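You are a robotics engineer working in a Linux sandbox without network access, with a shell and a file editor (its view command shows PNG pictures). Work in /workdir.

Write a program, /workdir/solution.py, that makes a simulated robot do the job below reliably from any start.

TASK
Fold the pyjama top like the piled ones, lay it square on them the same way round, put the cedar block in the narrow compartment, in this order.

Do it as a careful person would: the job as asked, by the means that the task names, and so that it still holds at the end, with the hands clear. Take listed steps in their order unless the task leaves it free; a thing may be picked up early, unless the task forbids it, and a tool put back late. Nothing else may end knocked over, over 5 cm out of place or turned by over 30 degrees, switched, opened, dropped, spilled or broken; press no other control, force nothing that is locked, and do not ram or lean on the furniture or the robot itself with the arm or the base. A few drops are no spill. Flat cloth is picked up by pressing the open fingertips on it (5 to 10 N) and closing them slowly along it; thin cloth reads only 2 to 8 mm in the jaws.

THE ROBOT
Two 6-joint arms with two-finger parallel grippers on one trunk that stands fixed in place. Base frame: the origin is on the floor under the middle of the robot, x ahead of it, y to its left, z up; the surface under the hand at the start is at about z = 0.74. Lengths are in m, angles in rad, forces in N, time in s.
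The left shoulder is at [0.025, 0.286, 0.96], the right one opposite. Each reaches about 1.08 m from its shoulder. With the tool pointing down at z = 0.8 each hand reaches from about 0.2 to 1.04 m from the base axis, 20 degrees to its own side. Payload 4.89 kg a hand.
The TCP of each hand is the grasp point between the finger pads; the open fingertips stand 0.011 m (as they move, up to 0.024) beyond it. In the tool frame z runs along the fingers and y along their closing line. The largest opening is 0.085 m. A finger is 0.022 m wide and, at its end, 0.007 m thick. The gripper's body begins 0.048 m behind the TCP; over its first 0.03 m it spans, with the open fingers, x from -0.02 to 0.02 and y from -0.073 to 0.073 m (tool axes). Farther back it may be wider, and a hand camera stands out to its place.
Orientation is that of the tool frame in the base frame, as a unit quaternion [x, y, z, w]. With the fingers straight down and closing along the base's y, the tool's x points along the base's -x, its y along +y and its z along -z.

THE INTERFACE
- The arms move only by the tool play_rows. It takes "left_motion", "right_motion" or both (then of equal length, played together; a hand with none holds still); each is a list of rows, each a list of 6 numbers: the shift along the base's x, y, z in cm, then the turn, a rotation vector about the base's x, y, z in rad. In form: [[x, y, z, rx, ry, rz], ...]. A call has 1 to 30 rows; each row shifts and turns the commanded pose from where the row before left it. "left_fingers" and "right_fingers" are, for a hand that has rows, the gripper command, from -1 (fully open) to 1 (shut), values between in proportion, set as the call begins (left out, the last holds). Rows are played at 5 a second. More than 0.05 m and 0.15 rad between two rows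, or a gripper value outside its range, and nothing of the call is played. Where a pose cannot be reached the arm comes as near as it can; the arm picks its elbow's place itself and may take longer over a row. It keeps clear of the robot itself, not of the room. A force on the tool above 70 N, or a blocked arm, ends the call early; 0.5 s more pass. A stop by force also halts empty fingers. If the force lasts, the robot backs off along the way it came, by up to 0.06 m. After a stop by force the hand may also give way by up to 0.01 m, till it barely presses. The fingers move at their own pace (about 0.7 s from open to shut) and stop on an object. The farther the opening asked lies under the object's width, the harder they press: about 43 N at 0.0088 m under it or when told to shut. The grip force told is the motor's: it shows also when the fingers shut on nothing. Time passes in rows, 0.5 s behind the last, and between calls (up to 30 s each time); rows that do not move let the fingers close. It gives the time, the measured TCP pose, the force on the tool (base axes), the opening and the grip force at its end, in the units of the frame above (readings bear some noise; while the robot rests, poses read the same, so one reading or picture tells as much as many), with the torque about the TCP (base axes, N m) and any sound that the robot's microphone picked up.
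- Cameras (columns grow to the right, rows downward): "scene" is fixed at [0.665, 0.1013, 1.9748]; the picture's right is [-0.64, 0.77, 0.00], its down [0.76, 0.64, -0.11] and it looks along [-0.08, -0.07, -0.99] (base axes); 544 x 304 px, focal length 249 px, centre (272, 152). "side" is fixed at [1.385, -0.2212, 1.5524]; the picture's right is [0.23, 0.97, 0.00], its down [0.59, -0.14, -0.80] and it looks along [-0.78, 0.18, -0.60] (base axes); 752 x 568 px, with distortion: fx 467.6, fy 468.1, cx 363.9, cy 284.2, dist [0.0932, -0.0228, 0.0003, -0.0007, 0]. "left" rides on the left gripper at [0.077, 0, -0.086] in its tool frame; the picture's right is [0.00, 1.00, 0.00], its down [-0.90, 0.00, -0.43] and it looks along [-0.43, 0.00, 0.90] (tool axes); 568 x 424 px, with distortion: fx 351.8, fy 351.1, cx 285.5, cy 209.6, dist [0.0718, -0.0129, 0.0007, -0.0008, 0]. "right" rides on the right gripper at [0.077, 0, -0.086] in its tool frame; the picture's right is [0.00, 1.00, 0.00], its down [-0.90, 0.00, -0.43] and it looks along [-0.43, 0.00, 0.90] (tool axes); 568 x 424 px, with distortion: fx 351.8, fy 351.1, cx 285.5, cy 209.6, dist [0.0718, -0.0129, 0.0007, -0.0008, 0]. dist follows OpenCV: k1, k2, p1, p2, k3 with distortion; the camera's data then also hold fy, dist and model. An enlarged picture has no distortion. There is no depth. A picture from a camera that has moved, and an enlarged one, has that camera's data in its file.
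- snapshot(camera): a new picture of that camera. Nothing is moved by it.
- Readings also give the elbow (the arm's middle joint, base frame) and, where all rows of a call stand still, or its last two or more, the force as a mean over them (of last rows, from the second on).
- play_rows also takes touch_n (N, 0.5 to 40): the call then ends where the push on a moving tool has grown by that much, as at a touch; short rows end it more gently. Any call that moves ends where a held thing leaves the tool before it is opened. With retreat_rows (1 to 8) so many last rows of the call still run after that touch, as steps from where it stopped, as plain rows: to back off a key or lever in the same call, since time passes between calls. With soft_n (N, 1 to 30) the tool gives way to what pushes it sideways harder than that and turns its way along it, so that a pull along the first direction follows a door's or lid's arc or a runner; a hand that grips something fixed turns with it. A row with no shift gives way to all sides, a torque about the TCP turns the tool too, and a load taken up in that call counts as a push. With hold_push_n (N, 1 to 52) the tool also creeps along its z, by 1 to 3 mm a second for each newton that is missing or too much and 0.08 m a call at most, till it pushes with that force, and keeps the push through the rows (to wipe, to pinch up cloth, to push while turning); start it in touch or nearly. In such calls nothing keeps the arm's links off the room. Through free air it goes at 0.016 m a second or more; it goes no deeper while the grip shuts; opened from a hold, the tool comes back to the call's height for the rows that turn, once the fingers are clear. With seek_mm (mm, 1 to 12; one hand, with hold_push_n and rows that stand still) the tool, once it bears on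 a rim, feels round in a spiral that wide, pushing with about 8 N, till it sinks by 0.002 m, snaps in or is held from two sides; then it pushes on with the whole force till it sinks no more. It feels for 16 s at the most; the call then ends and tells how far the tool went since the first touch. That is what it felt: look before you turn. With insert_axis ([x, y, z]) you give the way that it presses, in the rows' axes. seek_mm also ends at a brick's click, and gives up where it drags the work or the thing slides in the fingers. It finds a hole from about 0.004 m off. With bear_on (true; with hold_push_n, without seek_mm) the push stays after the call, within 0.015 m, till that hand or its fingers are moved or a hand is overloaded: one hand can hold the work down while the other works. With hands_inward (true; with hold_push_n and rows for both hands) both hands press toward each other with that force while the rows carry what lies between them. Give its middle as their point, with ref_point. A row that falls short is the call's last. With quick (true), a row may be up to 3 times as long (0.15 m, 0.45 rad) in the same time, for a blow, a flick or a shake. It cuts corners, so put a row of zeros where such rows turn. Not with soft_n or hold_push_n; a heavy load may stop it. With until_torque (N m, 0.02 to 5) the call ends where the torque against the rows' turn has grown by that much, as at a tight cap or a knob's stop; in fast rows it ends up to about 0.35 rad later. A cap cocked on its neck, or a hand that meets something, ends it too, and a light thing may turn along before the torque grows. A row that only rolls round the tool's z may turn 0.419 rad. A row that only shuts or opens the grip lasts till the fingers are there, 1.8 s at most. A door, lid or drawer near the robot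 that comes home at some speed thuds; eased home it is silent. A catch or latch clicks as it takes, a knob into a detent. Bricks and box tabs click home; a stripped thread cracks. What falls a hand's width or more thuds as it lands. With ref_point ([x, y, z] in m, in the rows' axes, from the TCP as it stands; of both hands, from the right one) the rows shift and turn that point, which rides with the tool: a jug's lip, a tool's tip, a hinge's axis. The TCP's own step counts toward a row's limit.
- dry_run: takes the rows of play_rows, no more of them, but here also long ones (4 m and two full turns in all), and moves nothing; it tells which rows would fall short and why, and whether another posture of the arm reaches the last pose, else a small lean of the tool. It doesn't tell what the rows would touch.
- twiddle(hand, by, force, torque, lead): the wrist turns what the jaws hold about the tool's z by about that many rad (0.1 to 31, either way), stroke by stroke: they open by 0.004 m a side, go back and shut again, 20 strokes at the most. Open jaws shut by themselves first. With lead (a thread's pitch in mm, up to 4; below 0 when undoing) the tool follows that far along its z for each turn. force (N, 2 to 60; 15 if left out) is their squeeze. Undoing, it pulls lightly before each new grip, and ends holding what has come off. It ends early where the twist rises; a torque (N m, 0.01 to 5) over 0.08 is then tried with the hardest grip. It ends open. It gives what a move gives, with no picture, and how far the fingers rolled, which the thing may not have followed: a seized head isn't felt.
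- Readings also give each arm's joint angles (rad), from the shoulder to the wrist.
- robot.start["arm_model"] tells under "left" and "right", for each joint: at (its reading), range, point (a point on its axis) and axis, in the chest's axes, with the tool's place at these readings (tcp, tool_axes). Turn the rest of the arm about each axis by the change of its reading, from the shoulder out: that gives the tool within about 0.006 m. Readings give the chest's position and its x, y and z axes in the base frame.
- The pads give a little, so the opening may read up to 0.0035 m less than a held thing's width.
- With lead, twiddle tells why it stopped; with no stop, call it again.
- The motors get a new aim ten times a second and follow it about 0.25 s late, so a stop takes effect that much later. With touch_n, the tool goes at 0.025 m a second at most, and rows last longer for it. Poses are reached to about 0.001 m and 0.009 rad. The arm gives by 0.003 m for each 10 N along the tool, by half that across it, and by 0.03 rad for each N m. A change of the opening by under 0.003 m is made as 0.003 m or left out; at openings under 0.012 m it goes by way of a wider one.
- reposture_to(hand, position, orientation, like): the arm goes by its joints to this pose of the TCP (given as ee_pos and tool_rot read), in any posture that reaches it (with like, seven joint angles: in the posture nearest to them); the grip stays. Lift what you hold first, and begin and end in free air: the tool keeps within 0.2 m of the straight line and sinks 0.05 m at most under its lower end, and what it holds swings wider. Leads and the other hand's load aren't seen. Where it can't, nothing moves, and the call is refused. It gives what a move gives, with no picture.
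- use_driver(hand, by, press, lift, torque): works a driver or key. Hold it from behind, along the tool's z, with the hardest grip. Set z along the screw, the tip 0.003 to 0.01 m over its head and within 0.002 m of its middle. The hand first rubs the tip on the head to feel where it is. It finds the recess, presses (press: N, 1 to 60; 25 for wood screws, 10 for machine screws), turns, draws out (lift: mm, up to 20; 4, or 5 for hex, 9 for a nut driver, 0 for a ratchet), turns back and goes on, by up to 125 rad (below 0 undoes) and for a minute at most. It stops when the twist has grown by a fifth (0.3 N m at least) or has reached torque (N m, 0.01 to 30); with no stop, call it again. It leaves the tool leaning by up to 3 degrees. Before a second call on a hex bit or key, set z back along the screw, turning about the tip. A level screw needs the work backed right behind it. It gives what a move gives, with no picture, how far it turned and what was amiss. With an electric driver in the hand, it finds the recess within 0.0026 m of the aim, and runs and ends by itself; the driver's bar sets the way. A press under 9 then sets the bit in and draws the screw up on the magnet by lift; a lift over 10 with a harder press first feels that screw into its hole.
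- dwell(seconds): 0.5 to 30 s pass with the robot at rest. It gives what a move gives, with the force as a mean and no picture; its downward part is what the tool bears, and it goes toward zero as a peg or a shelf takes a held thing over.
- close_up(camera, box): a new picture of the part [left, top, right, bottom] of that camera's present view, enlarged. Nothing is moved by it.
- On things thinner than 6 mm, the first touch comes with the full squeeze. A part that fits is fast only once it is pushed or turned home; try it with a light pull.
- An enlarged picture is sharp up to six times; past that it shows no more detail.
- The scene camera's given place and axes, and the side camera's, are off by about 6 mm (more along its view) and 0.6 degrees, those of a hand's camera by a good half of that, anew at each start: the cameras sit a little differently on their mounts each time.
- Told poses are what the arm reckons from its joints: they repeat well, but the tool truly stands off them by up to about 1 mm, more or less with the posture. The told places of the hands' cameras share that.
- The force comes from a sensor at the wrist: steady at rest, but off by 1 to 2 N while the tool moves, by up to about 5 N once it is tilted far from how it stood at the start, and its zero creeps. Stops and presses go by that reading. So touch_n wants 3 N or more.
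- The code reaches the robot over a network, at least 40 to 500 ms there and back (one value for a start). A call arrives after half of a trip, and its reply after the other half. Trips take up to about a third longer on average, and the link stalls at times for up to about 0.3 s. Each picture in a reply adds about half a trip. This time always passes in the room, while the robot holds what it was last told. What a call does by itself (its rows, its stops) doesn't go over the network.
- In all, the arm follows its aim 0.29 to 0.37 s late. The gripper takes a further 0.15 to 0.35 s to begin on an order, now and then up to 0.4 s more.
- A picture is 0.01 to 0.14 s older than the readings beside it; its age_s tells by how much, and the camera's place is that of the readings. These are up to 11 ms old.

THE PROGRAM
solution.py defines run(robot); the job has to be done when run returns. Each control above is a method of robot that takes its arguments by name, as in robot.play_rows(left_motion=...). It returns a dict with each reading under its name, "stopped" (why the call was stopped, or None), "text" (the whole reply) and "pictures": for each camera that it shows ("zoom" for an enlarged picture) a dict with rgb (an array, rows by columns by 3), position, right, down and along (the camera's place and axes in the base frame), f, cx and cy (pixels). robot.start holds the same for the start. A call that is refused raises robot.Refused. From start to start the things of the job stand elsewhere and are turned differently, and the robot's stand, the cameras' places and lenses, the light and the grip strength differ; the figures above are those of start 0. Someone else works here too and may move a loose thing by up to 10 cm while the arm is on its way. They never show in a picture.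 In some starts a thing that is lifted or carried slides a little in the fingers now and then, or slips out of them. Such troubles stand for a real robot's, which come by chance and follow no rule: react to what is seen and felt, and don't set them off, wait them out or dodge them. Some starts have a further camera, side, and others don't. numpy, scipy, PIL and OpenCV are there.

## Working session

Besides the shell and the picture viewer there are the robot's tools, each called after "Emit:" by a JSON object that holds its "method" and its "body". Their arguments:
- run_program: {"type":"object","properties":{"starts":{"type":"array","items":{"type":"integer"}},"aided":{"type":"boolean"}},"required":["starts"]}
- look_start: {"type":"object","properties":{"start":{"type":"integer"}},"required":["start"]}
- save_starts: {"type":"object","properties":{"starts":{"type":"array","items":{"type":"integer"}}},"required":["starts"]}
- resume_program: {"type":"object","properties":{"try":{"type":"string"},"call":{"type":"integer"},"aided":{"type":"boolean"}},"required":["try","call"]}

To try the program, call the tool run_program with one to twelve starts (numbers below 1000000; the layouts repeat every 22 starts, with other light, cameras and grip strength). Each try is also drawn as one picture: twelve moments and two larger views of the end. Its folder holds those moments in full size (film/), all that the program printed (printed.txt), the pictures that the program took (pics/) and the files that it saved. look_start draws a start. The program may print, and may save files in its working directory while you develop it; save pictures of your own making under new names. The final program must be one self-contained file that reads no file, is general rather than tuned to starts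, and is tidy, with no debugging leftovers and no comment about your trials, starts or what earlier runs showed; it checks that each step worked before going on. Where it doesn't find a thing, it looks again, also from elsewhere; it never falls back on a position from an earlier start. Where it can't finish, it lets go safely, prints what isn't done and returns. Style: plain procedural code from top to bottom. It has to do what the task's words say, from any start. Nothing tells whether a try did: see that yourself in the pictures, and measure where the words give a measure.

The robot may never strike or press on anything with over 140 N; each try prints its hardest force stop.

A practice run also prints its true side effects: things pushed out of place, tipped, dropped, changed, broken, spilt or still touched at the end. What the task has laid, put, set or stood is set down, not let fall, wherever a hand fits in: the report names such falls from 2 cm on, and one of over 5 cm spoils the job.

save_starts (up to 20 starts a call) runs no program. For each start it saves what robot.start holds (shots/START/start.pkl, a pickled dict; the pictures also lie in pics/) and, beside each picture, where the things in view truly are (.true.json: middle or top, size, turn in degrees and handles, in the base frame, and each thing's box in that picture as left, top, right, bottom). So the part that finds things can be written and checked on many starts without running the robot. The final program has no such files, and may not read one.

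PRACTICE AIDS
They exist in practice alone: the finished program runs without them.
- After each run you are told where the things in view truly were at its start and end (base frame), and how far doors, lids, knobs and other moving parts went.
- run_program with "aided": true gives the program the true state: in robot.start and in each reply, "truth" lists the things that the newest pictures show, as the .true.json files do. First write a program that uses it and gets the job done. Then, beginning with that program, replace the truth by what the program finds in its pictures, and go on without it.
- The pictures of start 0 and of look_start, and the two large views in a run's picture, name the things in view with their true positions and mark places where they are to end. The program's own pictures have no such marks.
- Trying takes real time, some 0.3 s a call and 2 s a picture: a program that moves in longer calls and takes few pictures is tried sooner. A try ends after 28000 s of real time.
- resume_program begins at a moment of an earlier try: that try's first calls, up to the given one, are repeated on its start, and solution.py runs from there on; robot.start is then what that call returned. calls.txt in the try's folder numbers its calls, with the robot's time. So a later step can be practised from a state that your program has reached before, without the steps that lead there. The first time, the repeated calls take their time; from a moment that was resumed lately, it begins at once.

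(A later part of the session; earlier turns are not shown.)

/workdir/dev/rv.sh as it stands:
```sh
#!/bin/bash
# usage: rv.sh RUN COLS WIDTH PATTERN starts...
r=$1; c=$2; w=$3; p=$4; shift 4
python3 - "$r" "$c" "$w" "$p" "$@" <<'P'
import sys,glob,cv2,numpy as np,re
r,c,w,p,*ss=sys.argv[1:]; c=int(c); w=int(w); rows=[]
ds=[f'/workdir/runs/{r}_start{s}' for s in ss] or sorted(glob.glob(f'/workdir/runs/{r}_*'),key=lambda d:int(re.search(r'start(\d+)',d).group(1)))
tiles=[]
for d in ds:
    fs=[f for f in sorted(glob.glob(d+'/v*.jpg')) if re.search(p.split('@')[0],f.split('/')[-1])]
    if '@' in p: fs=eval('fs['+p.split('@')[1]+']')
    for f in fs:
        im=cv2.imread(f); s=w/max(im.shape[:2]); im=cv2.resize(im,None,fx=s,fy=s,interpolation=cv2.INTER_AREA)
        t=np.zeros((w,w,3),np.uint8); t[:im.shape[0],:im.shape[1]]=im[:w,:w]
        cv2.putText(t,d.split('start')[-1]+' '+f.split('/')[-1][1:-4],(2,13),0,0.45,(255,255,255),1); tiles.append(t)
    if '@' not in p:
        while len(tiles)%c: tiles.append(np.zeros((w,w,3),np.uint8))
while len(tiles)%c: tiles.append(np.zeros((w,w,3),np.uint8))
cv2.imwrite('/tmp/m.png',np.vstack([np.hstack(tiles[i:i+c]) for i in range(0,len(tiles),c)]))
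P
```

Emit:
{"method": "run_program", "body": {"starts": [0,1,2,3,4,5,7,8,9,11,12,15], "aided": true}}

```text
start 0: the program ran to its end; ended at 323 s after 162 calls; force stops 0; side effects: none; picture: runs/015_start0/film.png
truly, at the start (base frame, m): yellow pyjama top middle [0.598, -0.488, 0.775], its own corners (two of the hem, then the upper outer ends) [[0.665, -0.516, 0.742], [0.611, -0.495, 0.741], [0.591, -0.39, 0.745], [0.635, -0.569, 0.741]], the middle of its top edge [0.512, -0.435, 0.742], 18% lying open; cedar block middle [0.757, 0.507, 0.751], turned -177.0 degrees; narrow compartment top [0.61, 0.318, 0.746], turned 94.0 degrees; folded pyjama top middle [0.778, 0.327, 0.777], turned 95.0 degrees; linen tray middle [0.734, 0.327, 0.751], turned 94.0 degrees; folded pyjama top middle [0.764, 0.331, 0.756], turned 93.0 degrees
truly, at the end (base frame, m): yellow pyjama top middle [0.783, 0.323, 0.799], its own corners (two of the hem, then the upper outer ends) [[0.674, 0.247, 0.798], [0.683, 0.402, 0.795], [0.75, 0.297, 0.793], [0.761, 0.35, 0.803]], the middle of its top edge [0.694, 0.32, 0.811], 29% lying open; cedar block middle [0.62, 0.327, 0.757], turned 89.0 degrees; narrow compartment top [0.61, 0.318, 0.746], turned 94.0 degrees

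start 1: the program ran to its end; ended at 381 s after 154 calls; force stops 0; side effects: none; picture: runs/015_start1/film.png
truly, at the start (base frame, m): yellow pyjama top middle [0.632, -0.548, 0.775], its own corners (two of the hem, then the upper outer ends) [[0.704, -0.542, 0.742], [0.647, -0.548, 0.741], [0.582, -0.462, 0.745], [0.701, -0.603, 0.741]], the middle of its top edge [0.532, -0.538, 0.742], 19% lying open; cedar block middle [0.78, 0.496, 0.751], turned -72.0 degrees; narrow compartment top [0.707, 0.287, 0.746], turned 87.0 degrees
truly, at the end (base frame, m): yellow pyjama top middle [0.616, -0.114, 0.747], its own corners (two of the hem, then the upper outer ends) [[0.433, -0.281, 0.742], [0.381, 0.014, 0.751], [0.702, 0.121, 0.744], [0.756, -0.32, 0.747]], the middle of its top edge [0.749, -0.113, 0.742], 78% lying open; cedar block middle [0.727, 0.29, 0.766], turned -94.0 degrees; narrow compartment top [0.707, 0.287, 0.746], turned 87.0 degrees

start 2: the program ran to its end; ended at 335 s after 152 calls; force stops 0; side effects: none; picture: runs/015_start2/film.png
truly, at the start (base frame, m): yellow pyjama top middle [0.629, -0.488, 0.775], its own corners (two of the hem, then the upper outer ends) [[0.7, -0.474, 0.742], [0.644, -0.487, 0.741], [0.57, -0.409, 0.745], [0.705, -0.535, 0.741]], the middle of its top edge [0.529, -0.49, 0.742], 18% lying open; cedar block middle [0.869, 0.548, 0.751], turned -152.0 degrees; narrow compartment top [0.649, 0.321, 0.746], turned 96.0 degrees; folded pyjama top middle [0.817, 0.337, 0.777], turned 98.0 degrees; linen tray middle [0.773, 0.335, 0.751], turned 96.0 degrees; folded pyjama top middle [0.804, 0.339, 0.756], turned 95.0 degrees
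truly, at the end (base frame, m): yellow pyjama top middle [0.582, -0.141, 0.744], its own corners (two of the hem, then the upper outer ends) [[0.334, -0.269, 0.754], [0.382, 0.031, 0.745], [0.702, 0.015, 0.741], [0.67, -0.298, 0.741]], the middle of its top edge [0.771, -0.164, 0.742], 90% lying open; cedar block middle [0.648, 0.323, 0.757], turned -83.0 degrees; narrow compartment top [0.649, 0.321, 0.746], turned 96.0 degrees

start 3: the program ran to its end; ended at 314 s after 140 calls; force stops 0; side effects: none; picture: runs/015_start3/film.png
truly, at the start (base frame, m): yellow pyjama top middle [0.624, -0.555, 0.775], its own corners (two of the hem, then the upper outer ends) [[0.695, -0.571, 0.742], [0.638, -0.56, 0.741], [0.601, -0.459, 0.745], [0.674, -0.629, 0.741]], the middle of its top edge [0.531, -0.517, 0.742], 19% lying open; cedar block middle [0.718, 0.519, 0.751], turned 102.0 degrees; narrow compartment top [0.603, 0.305, 0.746], turned 84.0 degrees; folded pyjama top middle [0.77, 0.286, 0.777], turned 86.0 degrees; linen tray middle [0.727, 0.293, 0.751], turned 84.0 degrees; folded pyjama top middle [0.76, 0.299, 0.756], turned 83.0 degrees
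truly, at the end (base frame, m): yellow pyjama top middle [0.476, -0.205, 0.749], its own corners (two of the hem, then the upper outer ends) [[0.431, 0.068, 0.742], [0.551, -0.145, 0.753], [0.404, -0.424, 0.741], [0.652, -0.143, 0.748]], the middle of its top edge [0.507, -0.358, 0.742], 53% lying open; cedar block middle [0.618, 0.306, 0.757], turned 83.0 degrees; narrow compartment top [0.603, 0.305, 0.746], turned 84.0 degrees

start 4: the program ran to its end; ended at 287 s after 139 calls; force stops 0; side effects: none; picture: runs/015_start4/film.png
truly, at the start (base frame, m): yellow pyjama top middle [0.768, 0.512, 0.775], its own corners (two of the hem, then the upper outer ends) [[0.696, 0.511, 0.742], [0.754, 0.514, 0.741], [0.812, 0.423, 0.745], [0.703, 0.572, 0.741]], the middle of its top edge [0.868, 0.495, 0.742], 19% lying open; cedar block middle [0.575, -0.606, 0.751], turned -8.0 degrees; narrow compartment top [0.672, -0.396, 0.746], turned -95.0 degrees; folded pyjama top middle [0.504, -0.378, 0.777], turned -94.0 degrees; folded pyjama top middle [0.514, -0.39, 0.756], turned -96.0 degrees; linen tray middle [0.548, -0.385, 0.751], turned -95.0 degrees
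truly, at the end (base frame, m): yellow pyjama top middle [0.565, 0.066, 0.748], its own corners (two of the hem, then the upper outer ends) [[0.749, 0.193, 0.765], [0.784, 0.091, 0.753], [0.45, 0.075, 0.763], [0.5, 0.017, 0.757]], the middle of its top edge [0.384, -0.001, 0.742], 52% lying open; cedar block middle [0.674, -0.396, 0.757], turned 85.0 degrees; narrow compartment top [0.672, -0.396, 0.746], turned -95.0 degrees; folded pyjama top middle [0.504, -0.378, 0.777], turned -94.0 degrees; folded pyjama top middle [0.514, -0.39, 0.756], turned -96.0 degrees

start 5: the program ran to its end; ended at 357 s after 159 calls; force stops 0; side effects: none; picture: runs/015_start5/film.png
truly, at the start (base frame, m): yellow pyjama top middle [0.535, -0.409, 0.775], its own corners (two of the hem, then the upper outer ends) [[0.608, -0.414, 0.742], [0.55, -0.411, 0.741], [0.5, -0.317, 0.745], [0.595, -0.474, 0.741]], the middle of its top edge [0.438, -0.383, 0.742], 18% lying open; cedar block middle [0.768, 0.628, 0.751], turned 125.0 degrees; narrow compartment top [0.641, 0.433, 0.746], turned 93.0 degrees; folded pyjama top middle [0.809, 0.438, 0.777], turned 94.0 degrees; linen tray middle [0.766, 0.439, 0.751], turned 93.0 degrees; folded pyjama top middle [0.796, 0.443, 0.756], turned 92.0 degrees
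truly, at the end (base frame, m): yellow pyjama top middle [0.451, 0.034, 0.753], its own corners (two of the hem, then the upper outer ends) [[0.504, -0.192, 0.748], [0.5, -0.039, 0.745], [0.448, 0.294, 0.759], [0.399, -0.145, 0.741]], the middle of its top edge [0.374, 0.103, 0.742], 44% lying open; cedar block middle [0.65, 0.436, 0.757], turned 92.0 degrees; narrow compartment top [0.641, 0.433, 0.746], turned 93.0 degrees

start 7: the program ran to its end; ended at 338 s after 173 calls; force stops 0; side effects: none; picture: runs/015_start7/film.png
truly, at the start (base frame, m): yellow pyjama top middle [0.623, -0.557, 0.775], its own corners (two of the hem, then the upper outer ends) [[0.695, -0.561, 0.742], [0.637, -0.56, 0.741], [0.584, -0.466, 0.745], [0.684, -0.621, 0.741]], the middle of its top edge [0.524, -0.535, 0.742], 19% lying open; cedar block middle [0.82, 0.496, 0.751], turned 116.0 degrees; narrow compartment top [0.606, 0.286, 0.746], turned 91.0 degrees; linen tray middle [0.73, 0.287, 0.751], turned 91.0 degrees; folded pyjama top middle [0.774, 0.285, 0.777], turned 92.0 degrees; folded pyjama top middle [0.763, 0.291, 0.756], turned 89.0 degrees
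truly, at the end (base frame, m): yellow pyjama top middle [0.795, 0.279, 0.8], its own corners (two of the hem, then the upper outer ends) [[0.706, 0.233, 0.795], [0.713, 0.317, 0.796], [0.754, 0.24, 0.797], [0.778, 0.303, 0.798]], the middle of its top edge [0.679, 0.271, 0.789], 28% lying open; cedar block middle [0.605, 0.289, 0.757], turned 88.0 degrees; narrow compartment top [0.606, 0.286, 0.746], turned 91.0 degrees

start 8: the program ran to its end; ended at 382 s after 166 calls; force stops 0; side effects: none; picture: runs/015_start8/film.png
truly, at the start (base frame, m): yellow pyjama top middle [0.651, 0.547, 0.775], its own corners (two of the hem, then the upper outer ends) [[0.583, 0.523, 0.742], [0.637, 0.543, 0.741], [0.721, 0.477, 0.745], [0.57, 0.583, 0.741]], the middle of its top edge [0.751, 0.563, 0.742], 19% lying open; cedar block middle [0.471, -0.505, 0.751], turned -152.0 degrees; narrow compartment top [0.569, -0.292, 0.746], turned -90.0 degrees; folded pyjama top middle [0.401, -0.289, 0.777], turned -89.0 degrees; linen tray middle [0.445, -0.292, 0.751], turned -90.0 degrees; folded pyjama top middle [0.412, -0.297, 0.756], turned -91.0 degrees
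truly, at the end (base frame, m): yellow pyjama top middle [0.544, 0.119, 0.747], its own corners (two of the hem, then the upper outer ends) [[0.741, 0.254, 0.759], [0.773, 0.071, 0.748], [0.526, -0.048, 0.747], [0.406, 0.233, 0.741]], the middle of its top edge [0.355, 0.073, 0.742], 77% lying open; cedar block middle [0.57, -0.291, 0.757], turned -90.0 degrees; narrow compartment top [0.569, -0.292, 0.746], turned -90.0 degrees; folded pyjama top middle [0.401, -0.289, 0.777], turned -89.0 degrees

start 9: the program ran to its end; ended at 402 s after 174 calls; force stops 0; side effects: none; picture: runs/015_start9/film.png
truly, at the start (base frame, m): yellow pyjama top middle [0.616, -0.599, 0.775], its own corners (two of the hem, then the upper outer ends) [[0.688, -0.592, 0.742], [0.631, -0.599, 0.741], [0.564, -0.515, 0.745], [0.687, -0.653, 0.741]], the middle of its top edge [0.516, -0.592, 0.742], 19% lying open; cedar block middle [0.721, 0.424, 0.751], turned 148.0 degrees; narrow compartment top [0.616, 0.248, 0.746], turned 86.0 degrees; linen tray middle [0.74, 0.239, 0.751], turned 86.0 degrees; folded pyjama top middle [0.783, 0.233, 0.777], turned 87.0 degrees; folded pyjama top middle [0.773, 0.244, 0.756], turned 85.0 degrees
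truly, at the end (base frame, m): yellow pyjama top middle [0.608, -0.191, 0.745], its own corners (two of the hem, then the upper outer ends) [[0.445, -0.417, 0.753], [0.353, -0.132, 0.747], [0.621, 0.025, 0.745], [0.734, -0.326, 0.741]], the middle of its top edge [0.759, -0.13, 0.741], 90% lying open; cedar block middle [0.629, 0.249, 0.757], turned 85.0 degrees; narrow compartment top [0.616, 0.248, 0.746], turned 86.0 degrees

start 11: the program ran to its end; ended at 317 s after 153 calls; force stops 0; side effects: none; picture: runs/015_start11/film.png
truly, at the start (base frame, m): yellow pyjama top middle [0.676, 0.383, 0.775], its own corners (two of the hem, then the upper outer ends) [[0.604, 0.394, 0.742], [0.661, 0.387, 0.741], [0.705, 0.289, 0.745], [0.621, 0.453, 0.741]], the middle of its top edge [0.771, 0.351, 0.742], 19% lying open; cedar block middle [0.413, -0.663, 0.751], turned 157.0 degrees; narrow compartment top [0.555, -0.489, 0.746], turned -94.0 degrees
truly, at the end (base frame, m): yellow pyjama top middle [0.469, 0.048, 0.753], its own corners (two of the hem, then the upper outer ends) [[0.458, -0.189, 0.749], [0.552, -0.059, 0.748], [0.507, 0.248, 0.749], [0.484, -0.023, 0.741]], the middle of its top edge [0.543, 0.153, 0.742], 37% lying open; cedar block middle [0.558, -0.489, 0.757], turned -94.0 degrees; narrow compartment top [0.555, -0.489, 0.746], turned -94.0 degrees; folded pyjama top middle [0.388, -0.472, 0.777], turned -93.0 degrees; folded pyjama top middle [0.398, -0.484, 0.756], turned -96.0 degrees; linen tray middle [0.431, -0.479, 0.751], turned -94.0 degrees

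start 12: the program crashed; ended at 210 s after 102 calls; force stops 0; side effects: none; picture: runs/015_start12/film.png
truly, at the start (base frame, m): yellow pyjama top middle [0.513, -0.531, 0.775], its own corners (two of the hem, then the upper outer ends) [[0.584, -0.515, 0.742], [0.528, -0.529, 0.741], [0.452, -0.453, 0.745], [0.59, -0.576, 0.741]], the middle of its top edge [0.413, -0.535, 0.742], 19% lying open; cedar block middle [0.753, 0.514, 0.751], turned -87.0 degrees; narrow compartment top [0.595, 0.343, 0.746], turned 89.0 degrees; folded pyjama top middle [0.764, 0.336, 0.777], turned 90.0 degrees; linen tray middle [0.72, 0.34, 0.751], turned 89.0 degrees; folded pyjama top middle [0.753, 0.345, 0.756], turned 87.0 degrees
truly, at the end (base frame, m): yellow pyjama top middle [0.584, -0.094, 0.745], its own corners (two of the hem, then the upper outer ends) [[0.37, -0.265, 0.742], [0.378, 0.047, 0.742], [0.674, 0.092, 0.741], [0.707, -0.27, 0.741]], the middle of its top edge [0.78, -0.087, 0.742], 91% lying open; cedar block middle [0.753, 0.514, 0.751], turned -87.0 degrees; narrow compartment top [0.595, 0.343, 0.746], turned 89.0 degrees
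pread_by_hem
    return lift_and_lay(spots, [heading(outward)] * 2, EDGE_PINCH, 0.275, LENGTH - 0.01, lambda order: places, 0.4)
  File "solution.py", line 1001, in lift_and_lay
    let_go(HANDS, unit(further["left"][-1, :2] - further["left"][-2, :2]))
    ~~~~~~^^^^^^^^^^^^^^^^^^^^^^^^^^^^^^^^^^^^^^^^^^^^^^^^^^^^^^^^^^^^^^^^
  File "solution.py", line 851, in let_go
    move({h: [shifted(h, *(0.02 * away), 0.02), shifted(h, *(0.03 * away), 0.11)] for h in hands})
    ~~~~^^^^^^^^^^^^^^^^^^^^^^^^^^^^^^^^^^^^^^^^^^^^^^^^^^^^^^^^^^^^^^^^^^^^^^^^^^^^^^^^^^^^^^^^^^
  File "solution.py", line 259, in move
    raise Failed("a hand fell short of its goal")
<run_path>.Failed: a hand fell short of its goal

During handling of the above exception, another exception occurred:

Traceback (most recent call last):
  File "solution.py", line 1409, in run
    cloth, frame = fold_top(*spread_top())
                             ~~~~~~~~~~^^
  File "solution.py", line 1093, in spread_top
    put_down()
    ~~~~~~~~^^
  File "solution.py", line 859, in put_down
    let_go(low, width=max(0.022, *(opening(h) for h in low)))
    ~~~~~~^^^^^^^^^^^^^^^^^^^^^^^^^^^^^^^^^^^^^^^^^^^^^^^^^^^
  File "solution.py", line 851, in let_go
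    move({h: [shifted(h, *(0.02 * away), 0.02), shifted(h, *(0.03 * away), 0.11)] for h in hands})
    ~~~~^^^^^^^^^^^^^^^^^^^^^^^^^^^^^^^^^^^^^^^^^^^^^^^^^^^^^^^^^^^^^^^^^^^^^^^^^^^^^^^^^^^^^^^^^^
  File "solution.py", line 259, in move
    raise Failed("a hand fell short of its goal")
<run_path>.Failed: a hand fell short of its goal

During handling of the above exception, another exception occurred:

Traceback (most recent call last):
  File "solution.py", line 1416, in run
    put_down()
    ~~~~~~~~^^
  File "solution.py", line 859, in put_down
    let_go(low, width=max(0.022, *(opening(h) for h in low)))
    ~~~~~~^^^^^^^^^^^^^^^^^^^^^^^^^^^^^^^^^^^^^^^^^^^^^^^^^^^
  File "solution.py", line 851, in let_go
    move({h: [shifted(h, *(0.02 * away), 0.02), shifted(h, *(0.03 * away), 0.11)] for h in hands})
    ~~~~^^^^^^^^^^^^^^^^^^^^^^^^^^^^^^^^^^^^^^^^^^^^^^^^^^^^^^^^^^^^^^^^^^^^^^^^^^^^^^^^^^^^^^^^^^
  File "solution.py", line 259, in move
    raise Failed("a hand fell short of its goal")
<run_path>.Failed: a hand fell short of its goal

start 15: the program ran to its end; ended at 341 s after 167 calls; force stops 0; side effects: none; picture: runs/015_start15/film.png
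truly, at the start (base frame, m): yellow pyjama top middle [0.724, -0.495, 0.775], its own corners (two of the hem, then the upper outer ends) [[0.79, -0.523, 0.742], [0.736, -0.503, 0.741], [0.719, -0.397, 0.745], [0.76, -0.577, 0.741]], the middle of its top edge [0.639, -0.441, 0.742], 19% lying open; cedar block middle [0.904, 0.518, 0.751], turned -70.0 degrees; narrow compartment top [0.774, 0.329, 0.746], turned 94.0 degrees; linen tray middle [0.898, 0.337, 0.751], turned 94.0 degrees
truly, at the end (base frame, m): yellow pyjama top middle [0.645, -0.093, 0.744], its own corners (two of the hem, then the upper outer ends) [[0.449, -0.296, 0.742], [0.409, 0.006, 0.752], [0.699, 0.153, 0.755], [0.744, -0.287, 0.741]], the middle of its top edge [0.838, -0.06, 0.742], 92% lying open; cedar block middle [0.797, 0.331, 0.767], turned -86.0 degrees; narrow compartment top [0.774, 0.329, 0.746], turned 94.0 degrees
```

```bash
cd /workdir; for s in 0 1 2 3 4 5; do echo == $s; grep -E "spreading|drawing|once more|folding|straight|widths|packet|would" runs/015_start$s/log.txt | cut -c1-150; done; dev/rv.sh 015 11 180 '_top|_fold' 0 1 2 3 4 5
```

```text
== 0
[  35  23.1] drawing the top out by one end
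[ 193  50.8] drawing the top out by one end
[ 609  88.8] spreading the top between two ends
[ 843 119.1] spreading the top by its shoulders: its front is up
[1007 145.2] folding a side in
[1143 171.9] widths [[0.0841 0.0879 0.0894 0.0912 0.0932 0.0945 0.0954 0.0942 0.0912 0.0876 0.0837 0.0804]]
[1143 171.9] folding a side in
[1266 193.8] widths [[0.0847 0.0879 0.0901 0.091  0.0927 0.094  0.0948 0.0936 0.0905 0.0846 0.0805 0.0794]
[1266 193.8] folding the hem up
[1413 219.1] packet [[0.0897 0.0922 0.0947 0.096  0.0974]
[1819 291.7] once more: stopped in row 6 (left hand): the held thing left the tool; the commanded pose is now the measured one
== 1
[  45  30.2] drawing the top out by one end
[ 208  67.4] drawing the top out by one end
[ 539 104.7] drawing the top out by one end
[ 743 141.6] spreading the top between two ends
[1033 176.5] drawing the top out by one end
[1233 214.3] spreading the top between two ends
[1421 247.4] drawing the top out by one end
[1592 281.4] spreading the top between two ends
[1792 315.4] spreading the top by its shoulders: it is not drawn out
[1915 346.3] folding anew: the top would not lie flat
== 2
[  39  27.8] drawing the top out by one end
[ 242  62.4] drawing the top out by one end
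[ 569  96.9] spreading the top between two ends
[ 813 131.3] spreading the top by its shoulders: it is not drawn out
[1009 166.8] straightening a sleeve
[1096 187.4] spreading the top by its shoulders: it is not on its bed
[1312 223.6] straightening a sleeve
[1400 242.5] spreading the top by its shoulders: it is not on its bed
[1614 279.3] straightening a sleeve
[1758 299.2] folding anew: the top would not lie flat
== 3
[  40  26.1] drawing the top out by one end
[ 111  41.2] once more: the fingers hold no cloth
[ 158  47.8] drawing the top out by one end
[ 419  77.1] drawing the top out by one end
[ 665 113.7] drawing the top out by one end
[ 929 148.4] drawing the top out by one end
[1119 183.1] spreading the top between two ends
[1339 216.4] drawing the top out by one end
[1554 252.7] spreading the top between two ends
[1750 281.6] spreading the top by its shoulders: its front is up
[1750 281.6] once more: no cloth where it was expected
[1750 281.6] folding anew: the top would not lie flat
== 4
[  40  25.3] drawing the top out by one end
[ 225  54.1] drawing the top out by one end
[ 534  90.5] drawing the top out by one end
[ 739 125.0] spreading the top between two ends
[ 946 156.1] spreading the top by its shoulders: its front is up
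[1140 187.1] folding a side in
[1306 212.0] widths [[0.0869 0.0893 0.09   0.0899 0.092  0.0928 0.0931 0.0922 0.0908 0.089  0.0858 0.086 ]]
[1306 212.0] folding a side in
[1430 234.8] widths [[0.0894 0.0923 0.0928 0.0925 0.0929 0.0941 0.094  0.0922 0.0906 0.0875 0.0836 0.0831]
[1430 234.8] folding the hem up
[1461 244.1] folding anew: the fingers hold no cloth
== 5
[  45  26.8] drawing the top out by one end
[ 234  61.8] drawing the top out by one end
[ 553  98.8] drawing the top out by one end
[ 736 130.5] spreading the top between two ends
[ 918 160.3] drawing the top out by one end
[1133 193.3] spreading the top between two ends
[1343 225.1] spreading the top by its shoulders: it is not drawn out
[1453 246.0] once more: stopped in row 6 (right hand): the held thing left the tool; the commanded pose is now the measured one
[1544 260.9] drawing the top out by one end
[1736 294.6] drawing the top out by one end
[1862 326.1] folding anew: the top would not lie flat
```

View /tmp/m.png

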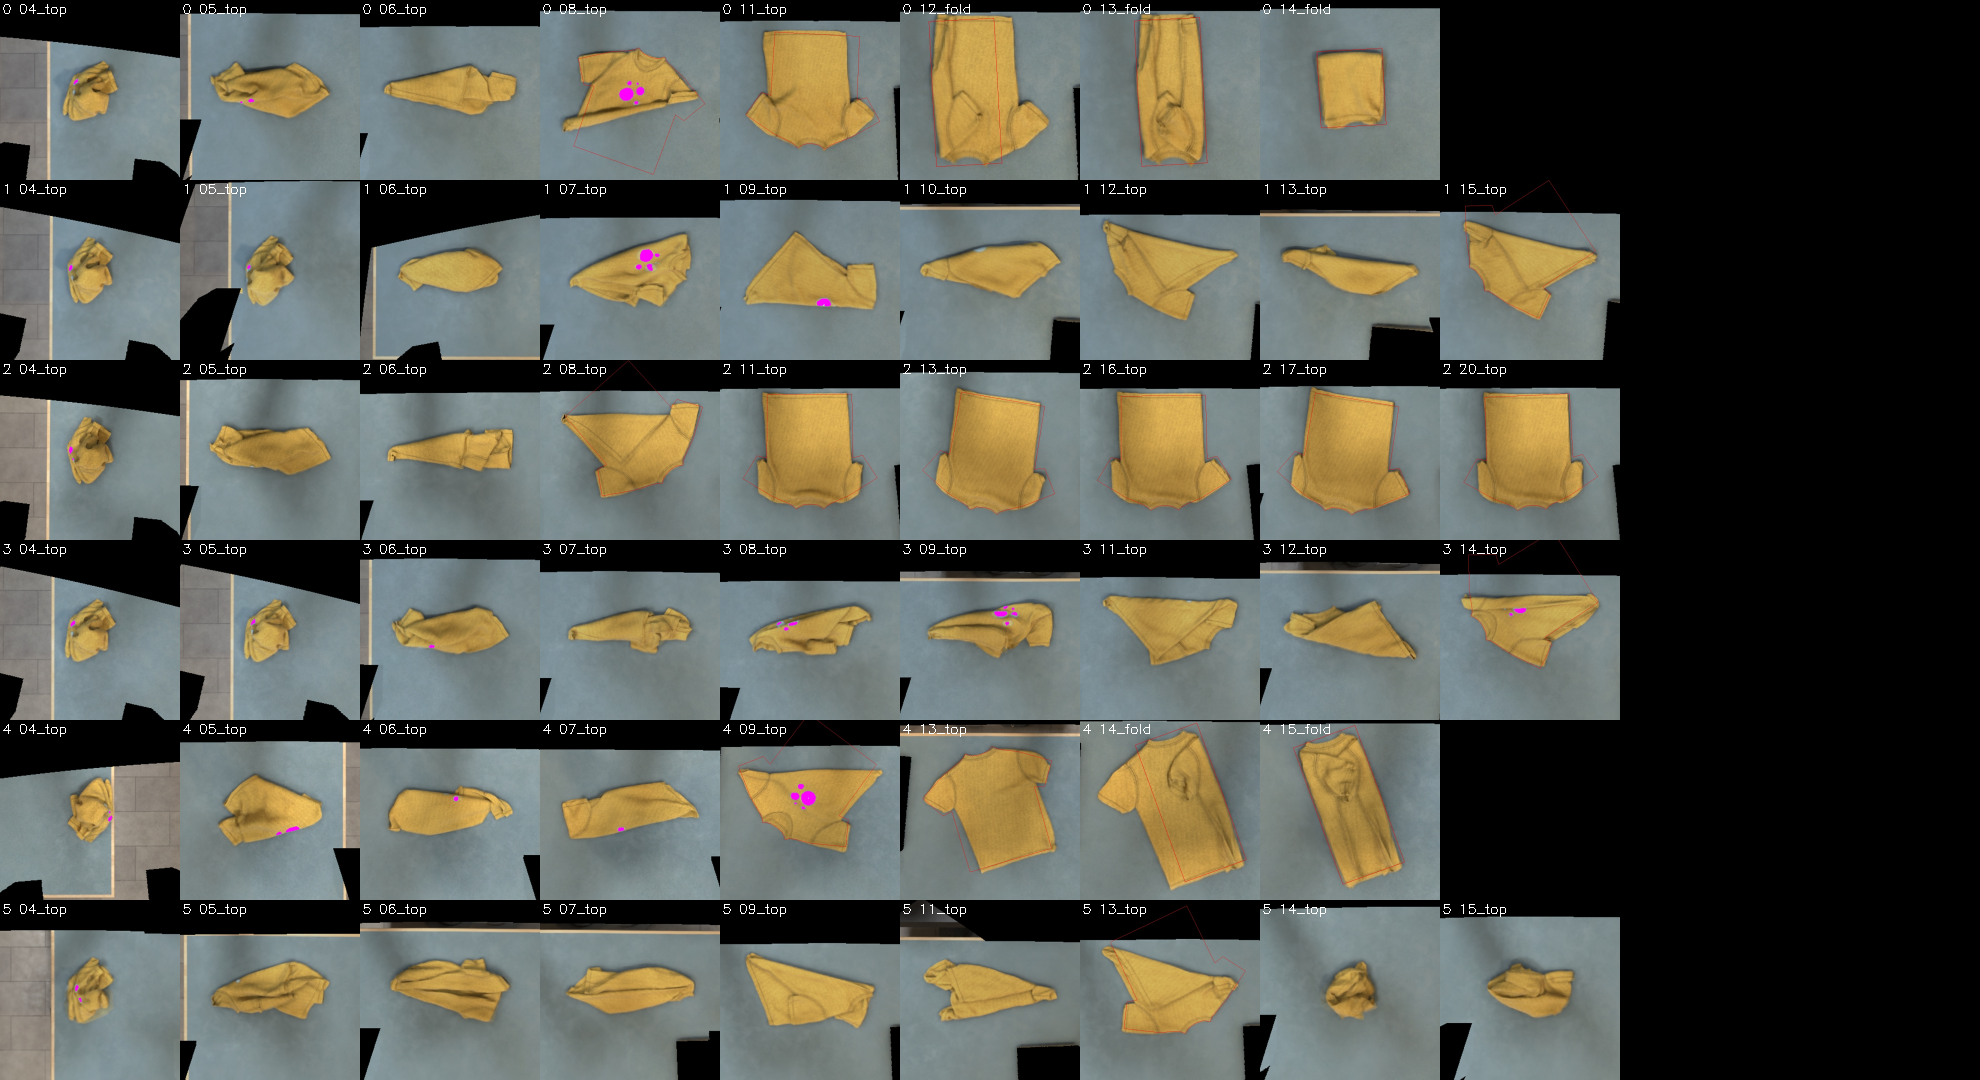

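```bash
cd /workdir; for s in 7 8 9 11 12 15; do echo == $s; grep -E "spreading|drawing|once more|folding|straight|widths|packet|would" runs/015_start$s/log.txt | cut -c1-150; done; dev/rv.sh 015 11 180 '_top|_fold' 7 8 9 11 12 15
```

```text
== 7
[  34  21.8] drawing the top out by one end
[ 204  49.6] drawing the top out by one end
[ 503  82.8] spreading the top by its shoulders: its front is up
[ 503  82.8] once more: no cloth where it was expected
[ 506  84.7] drawing the top out by one end
[ 659 114.8] spreading the top between two ends
[ 901 142.9] spreading the top by its shoulders: its front is up
[1081 170.9] spreading the top by its shoulders: it is not drawn out
[1260 200.9] folding a side in
[1385 227.2] widths [[0.0805 0.0811 0.08   0.081  0.0816 0.0811 0.0808 0.0792 0.0775 0.0759 0.0734 0.071 ]]
[1385 227.2] folding a side in
[1501 249.4] widths [[0.0821 0.0829 0.0821 0.0815 0.0815 0.0814 0.0801 0.0795 0.0779 0.0751 0.0735 0.0718]
[1501 249.4] folding the hem up
[1602 269.8] packet [[0.087  0.0859 0.0868 0.0865 0.0851]
== 8
[  43  31.4] drawing the top out by one end
[ 267  66.2] drawing the top out by one end
[ 558  99.5] spreading the top between two ends
[ 825 136.8] drawing the top out by one end
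[1027 173.3] spreading the top between two ends
[1302 205.5] spreading the top by its shoulders: its front is up
[1501 241.1] spreading the top by its shoulders: it is not drawn out
[1688 276.6] spreading the top by its shoulders: its hem is not spread
[1869 310.4] spreading the top by its shoulders: a sleeve is not spread
[1958 333.8] once more: stopped in row 20 (left hand): the held thing left the tool; the commanded pose is now the measured one
[2009 346.6] folding anew: the top would not lie flat
== 9
[  53  35.6] drawing the top out by one end
[ 328  72.1] drawing the top out by one end
[ 595 112.7] spreading the top between two ends
[ 840 150.0] spreading the top by its hem
[1036 184.6] once more: a hand fell short of its goal
[1069 196.7] spreading the top by its shoulders: it is not drawn out
[1237 233.2] spreading the top by its hem
[1410 264.6] once more: a hand fell short of its goal
[1425 274.0] straightening a sleeve
[1529 298.0] straightening a sleeve
[1668 321.8] spreading the top by its shoulders: it is not on its bed
[1801 349.6] folding anew: the top would not lie flat
[1816 363.5] once more: a finger met something beside the cedar block
== 11
[  34  22.7] drawing the top out by one end
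[ 225  54.7] drawing the top out by one end
[ 539  84.9] spreading the top between two ends
[ 817 116.2] spreading the top by its shoulders: it is not drawn out
[1029 147.2] spreading the top by its shoulders: its front is up
[1115 161.5] once more: stopped in row 4 (right hand): the held thing left the tool; the commanded pose is now the measured one
[1189 174.3] drawing the top out by one end
[1356 205.3] spreading the top between two ends
[1497 230.7] spreading the top by its shoulders: its front is up
[1587 246.3] once more: stopped in row 4 (left hand): the held thing left the tool; the commanded pose is now the measured one
[1654 257.4] drawing the top out by one end
[1835 285.2] folding anew: the top would not lie flat
== 12
[  38  26.6] drawing the top out by one end
[ 253  56.5] drawing the top out by one end
[ 567  91.6] spreading the top between two ends
[ 795 124.0] spreading the top by its shoulders: it is not drawn out
[ 884 139.1] once more: stopped in row 4 (right hand): the held thing left the tool; the commanded pose is now the measured one
[ 943 149.7] spreading the top by its shoulders: it is not drawn out
[1134 180.3] spreading the top by its hem
[1284 205.9] once more: a hand fell short of its goal
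[1297 208.1] folding anew: a hand fell short of its goal
== 15
[  44  22.3] drawing the top out by one end
[ 151  43.9] once more: the fingers hold no cloth
[ 156  47.2] drawing the top out by one end
[ 493  79.1] drawing the top out by one end
[ 694 111.7] spreading the top between two ends
[ 903 142.7] spreading the top by its shoulders: its front is up
[1078 172.0] spreading the top by its shoulders: it lies askew
[1322 204.3] drawing the top out by one end
[1454 232.7] spreading the top between two ends
[1677 261.0] spreading the top by its shoulders: it is not drawn out
[1832 284.9] folding anew: the top would not lie flat
```

View /tmp/m.png

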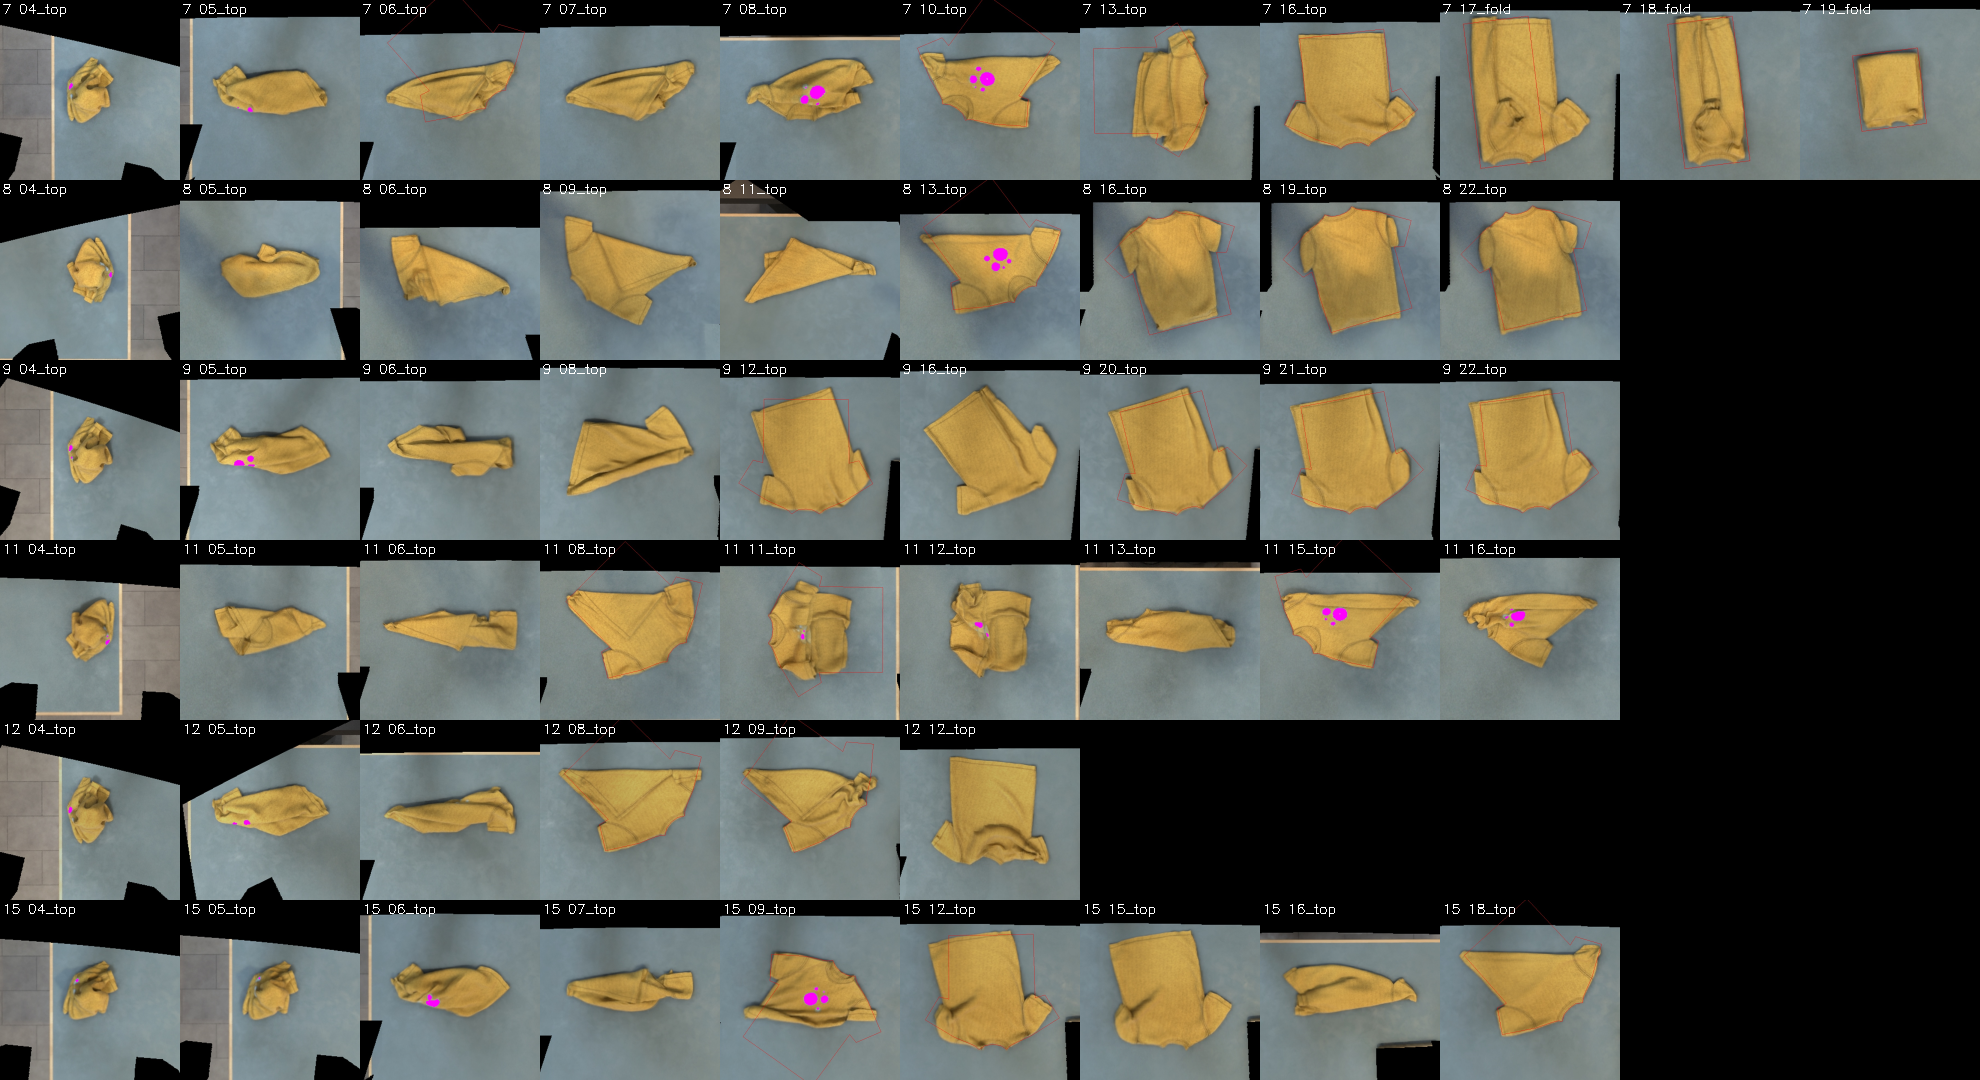

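```bash
cd /workdir; for s in 11 12 5 8; do echo == $s; grep -B4 -E "once more" runs/015_start$s/log.txt | cut -c1-230; done; grep -h -E "tray \[|fit \[" runs/015_start{0,1,15,3,4}/log.txt | cut -c1-200; dev/rv.sh 015 5 380 '_pile|_done|_carry|_down|19_fold|14_fold' 0 7
```

```text
== 11
[1029 147.2] seam 1.079 print 0.0002
[1029 147.2] grips [0.157, 0.154] 0.022590498599680695 {'left': array([ 0.3939,  0.054 ,  0.74  , -0.0037, -0.    , -0.    ]), 'right': array([ 0.6038,  0.0443,  0.74  , -0.0037, -0.    , -0.    ])}
[1045 154.1] pressed l z1.5 w23.8 F[0.9, 0.4, 1.4] r z-0.3 w23.8 F[-1.0, -0.7, 6.0]
[1103 160.2] pinched l z0.6 w2.7 F[0.0, 1.0, 6.7] r z0.1 w5.1 F[0.6, 0.8, 6.4]
[1115 161.5] once more: stopped in row 4 (right hand): the held thing left the tool; the commanded pose is now the measured one
--
[1497 230.7] seam 1.006 print 0.0028
[1497 230.7] grips [0.173, 0.176, 0.167] 0.10145720123374445 {'left': array([ 0.64  , -0.0078,  0.74  , -2.3171,  0.    , -0.    ]), 'right': array([ 0.4944, -0.1593,  0.74  ,  0.8245,  0.    , -0.    ])}
[1515 238.8] pressed l z0.9 w23.8 F[0.6, 0.9, 2.0] r z0.9 w24.6 F[0.3, 0.1, 1.2]
[1575 244.9] pinched l z0.7 w5.9 F[0.2, 0.8, 7.1] r z0.4 w3.9 F[-0.1, -0.5, 6.1]
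[1587 246.3] once more: stopped in row 4 (left hand): the held thing left the tool; the commanded pose is now the measured one
== 12
[ 795 124.0] seam 1.024 print 0.0000
[ 795 124.0] grips [0.179, 0.176, 0.145, 0.155] 0.07713308533941278 {'left': array([ 0.4948,  0.0604,  0.74  , -0.7955, -0.    , -0.    ]), 'right': array([ 0.6754, -0.121 ,  0.74  , -0.7955, -0.    , -0.    ])}
[ 810 131.4] pressed l z0.2 w24.0 F[0.4, 0.3, 5.2] r z0.1 w24.0 F[-0.7, 0.2, 6.2]
[ 869 137.7] pinched l z0.3 w2.8 F[-1.2, -1.4, 6.6] r z0.3 w6.0 F[-1.8, -0.3, 8.2]
[ 884 139.1] once more: stopped in row 4 (right hand): the held thing left the tool; the commanded pose is now the measured one
--
[1134 180.3] grips [0.033, 0.028, 0.033, 0.032] 0.10341417466689928 {'left': array([ 0.406 ,  0.0062,  0.74  ,  1.4559, -0.    ,  0.    ]), 'right': array([ 0.3739, -0.272 ,  0.74  ,  1.4559,  0.    , -0.    ])}
[1151 188.1] pressed l z-0.2 w24.4 F[-0.1, -0.3, 7.9] r z0.5 w24.0 F[0.0, -0.6, 2.9]
[1170 190.6] pinched l z0.2 w3.2 F[0.8, -0.1, 7.2] r z0.4 w2.4 F[0.0, -0.5, 5.9]
[1222 197.4] taut 0.3041157009705609 [0.0028, 0.0024]
[1284 205.9] once more: a hand fell short of its goal
== 5
[1343 225.1] seam 1.017 print 0.0000
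[1343 225.1] grips [0.174, 0.179, 0.17] 0.10100000000000002 {'left': array([ 0.5285,  0.227 ,  0.74  , -1.1268, -0.    , -0.    ]), 'right': array([0.6214, 0.0386, 0.74  , 2.0148, 0.    , 0.    ])}
[1360 233.5] pressed l z-0.4 w25.0 F[-0.7, 1.1, 5.3] r z0.0 w24.6 F[0.0, -0.7, 5.4]
[1409 239.8] pinched l z0.0 w5.1 F[0.2, -0.4, 7.3] r z0.3 w1.6 F[-0.1, 1.2, 6.6]
[1453 246.0] once more: stopped in row 6 (right hand): the held thing left the tool; the commanded pose is now the measured one
== 8
[1869 310.4] grips [0.183, 0.183, 0.181] 0.10186302183485596 {'left': array([ 0.3481,  0.1891,  0.74  , -1.3346, -0.    , -0.    ]), 'right': array([ 0.3982, -0.0149,  0.74  ,  1.807 ,  0.    ,  0.    ])}
[1885 318.9] pressed l z0.5 w24.4 F[-0.7, 0.7, 6.4] r z-0.4 w24.4 F[-0.6, -0.5, 7.8]
[1898 321.1] pinched l z0.7 w0.8 F[0.3, 0.0, 5.1] r z-0.1 w2.4 F[-0.5, 0.7, 7.2]
[1930 328.0] taut 0.23487526620336555 [0.0008, 0.0024]
[1958 333.8] once more: stopped in row 20 (left hand): the held thing left the tool; the commanded pose is now the measured one
[  30  19.8] fit [0.7456 0.3276 0.0528] [0.001  0.0036 0.0136]
[  30  19.8] fit [0.7723 0.3232 0.0529] [0.0015 0.002  0.0159]
[  30  19.8] tray [0.7456 0.3276 0.0528] 93.02434522319489 pile [0.7723 0.3232 0.0529] 93.02838064048967
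[1416 222.4] fit [0.7423 0.3271 0.048 ] [0.0011 0.0035 0.0148]
[1417 222.4] fit [0.7724 0.323  0.0493] [0.0013 0.0019 0.0162]
[1417 222.4] tray [0.7423 0.3271 0.048 ] 92.7520159470879 pile [0.7724 0.323  0.0493] 92.82743102373558
[1802 278.5] fit [ 0.7449  0.3186 -0.0369] [0.0021 0.0037 0.0085]
[1825 296.6] fit [ 0.7514  0.3167 -0.067 ] [0.0034 0.0047 0.0092]
[  38  26.0] fit [ 0.8506  0.2785 -0.0862] [0.0022 0.0032 0.0064]
[  38  26.0] fit [ 0.8692  0.2733 -0.0709] [0.0013 0.0019 0.0143]
[  38  26.0] tray [ 0.8506  0.2785 -0.0862] 85.0607090532991 pile [ 0.8692  0.2733 -0.0709] 85.9378249544581
[1919 350.3] fit [ 0.859   0.278  -0.0883] [0.0023 0.0034 0.0063]
[  37  18.2] fit [0.9201 0.3345 0.0427] [0.0023 0.0036 0.0102]
[  38  18.2] fit [0.9357 0.3311 0.0589] [0.0014 0.0019 0.0091]
[  38  18.2] tray [0.9201 0.3345 0.0427] 92.44818661830958 pile [0.9357 0.3311 0.0589] 93.37199162470537
[1835 287.8] fit [0.9244 0.3346 0.0405] [0.0023 0.0037 0.0102]
[1860 312.8] fit [0.9294 0.335  0.0413] [0.0023 0.0035 0.0107]
[  35  22.4] fit [ 0.7414  0.2909 -0.12  ] [0.0011 0.002  0.0038]
[  35  22.4] fit [ 0.766   0.2831 -0.1104] [0.0012 0.0017 0.0156]
[  35  22.4] tray [ 0.7414  0.2909 -0.12  ] 83.12325984936744 pile [ 0.766   0.2831 -0.1104] 83.67488251758549
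[1756 285.7] fit [ 0.7456  0.2905 -0.1188] [0.0012 0.0021 0.0051]
[  34  21.0] fit [ 0.5481 -0.3848  3.0561] [0.0008 0.0014 0.002 ]
[  35  21.0] fit [ 0.508  -0.3749  3.0415] [0.001  0.0017 0.0137]
[  35  21.0] tray [ 0.5481 -0.3848  3.0561] 265.1033124460045 pile [ 0.508  -0.3749  3.0415] 264.26497400756307
[1537 258.0] fit [ 0.5482 -0.3844  3.0556] [0.0009 0.0014 0.0021]
```

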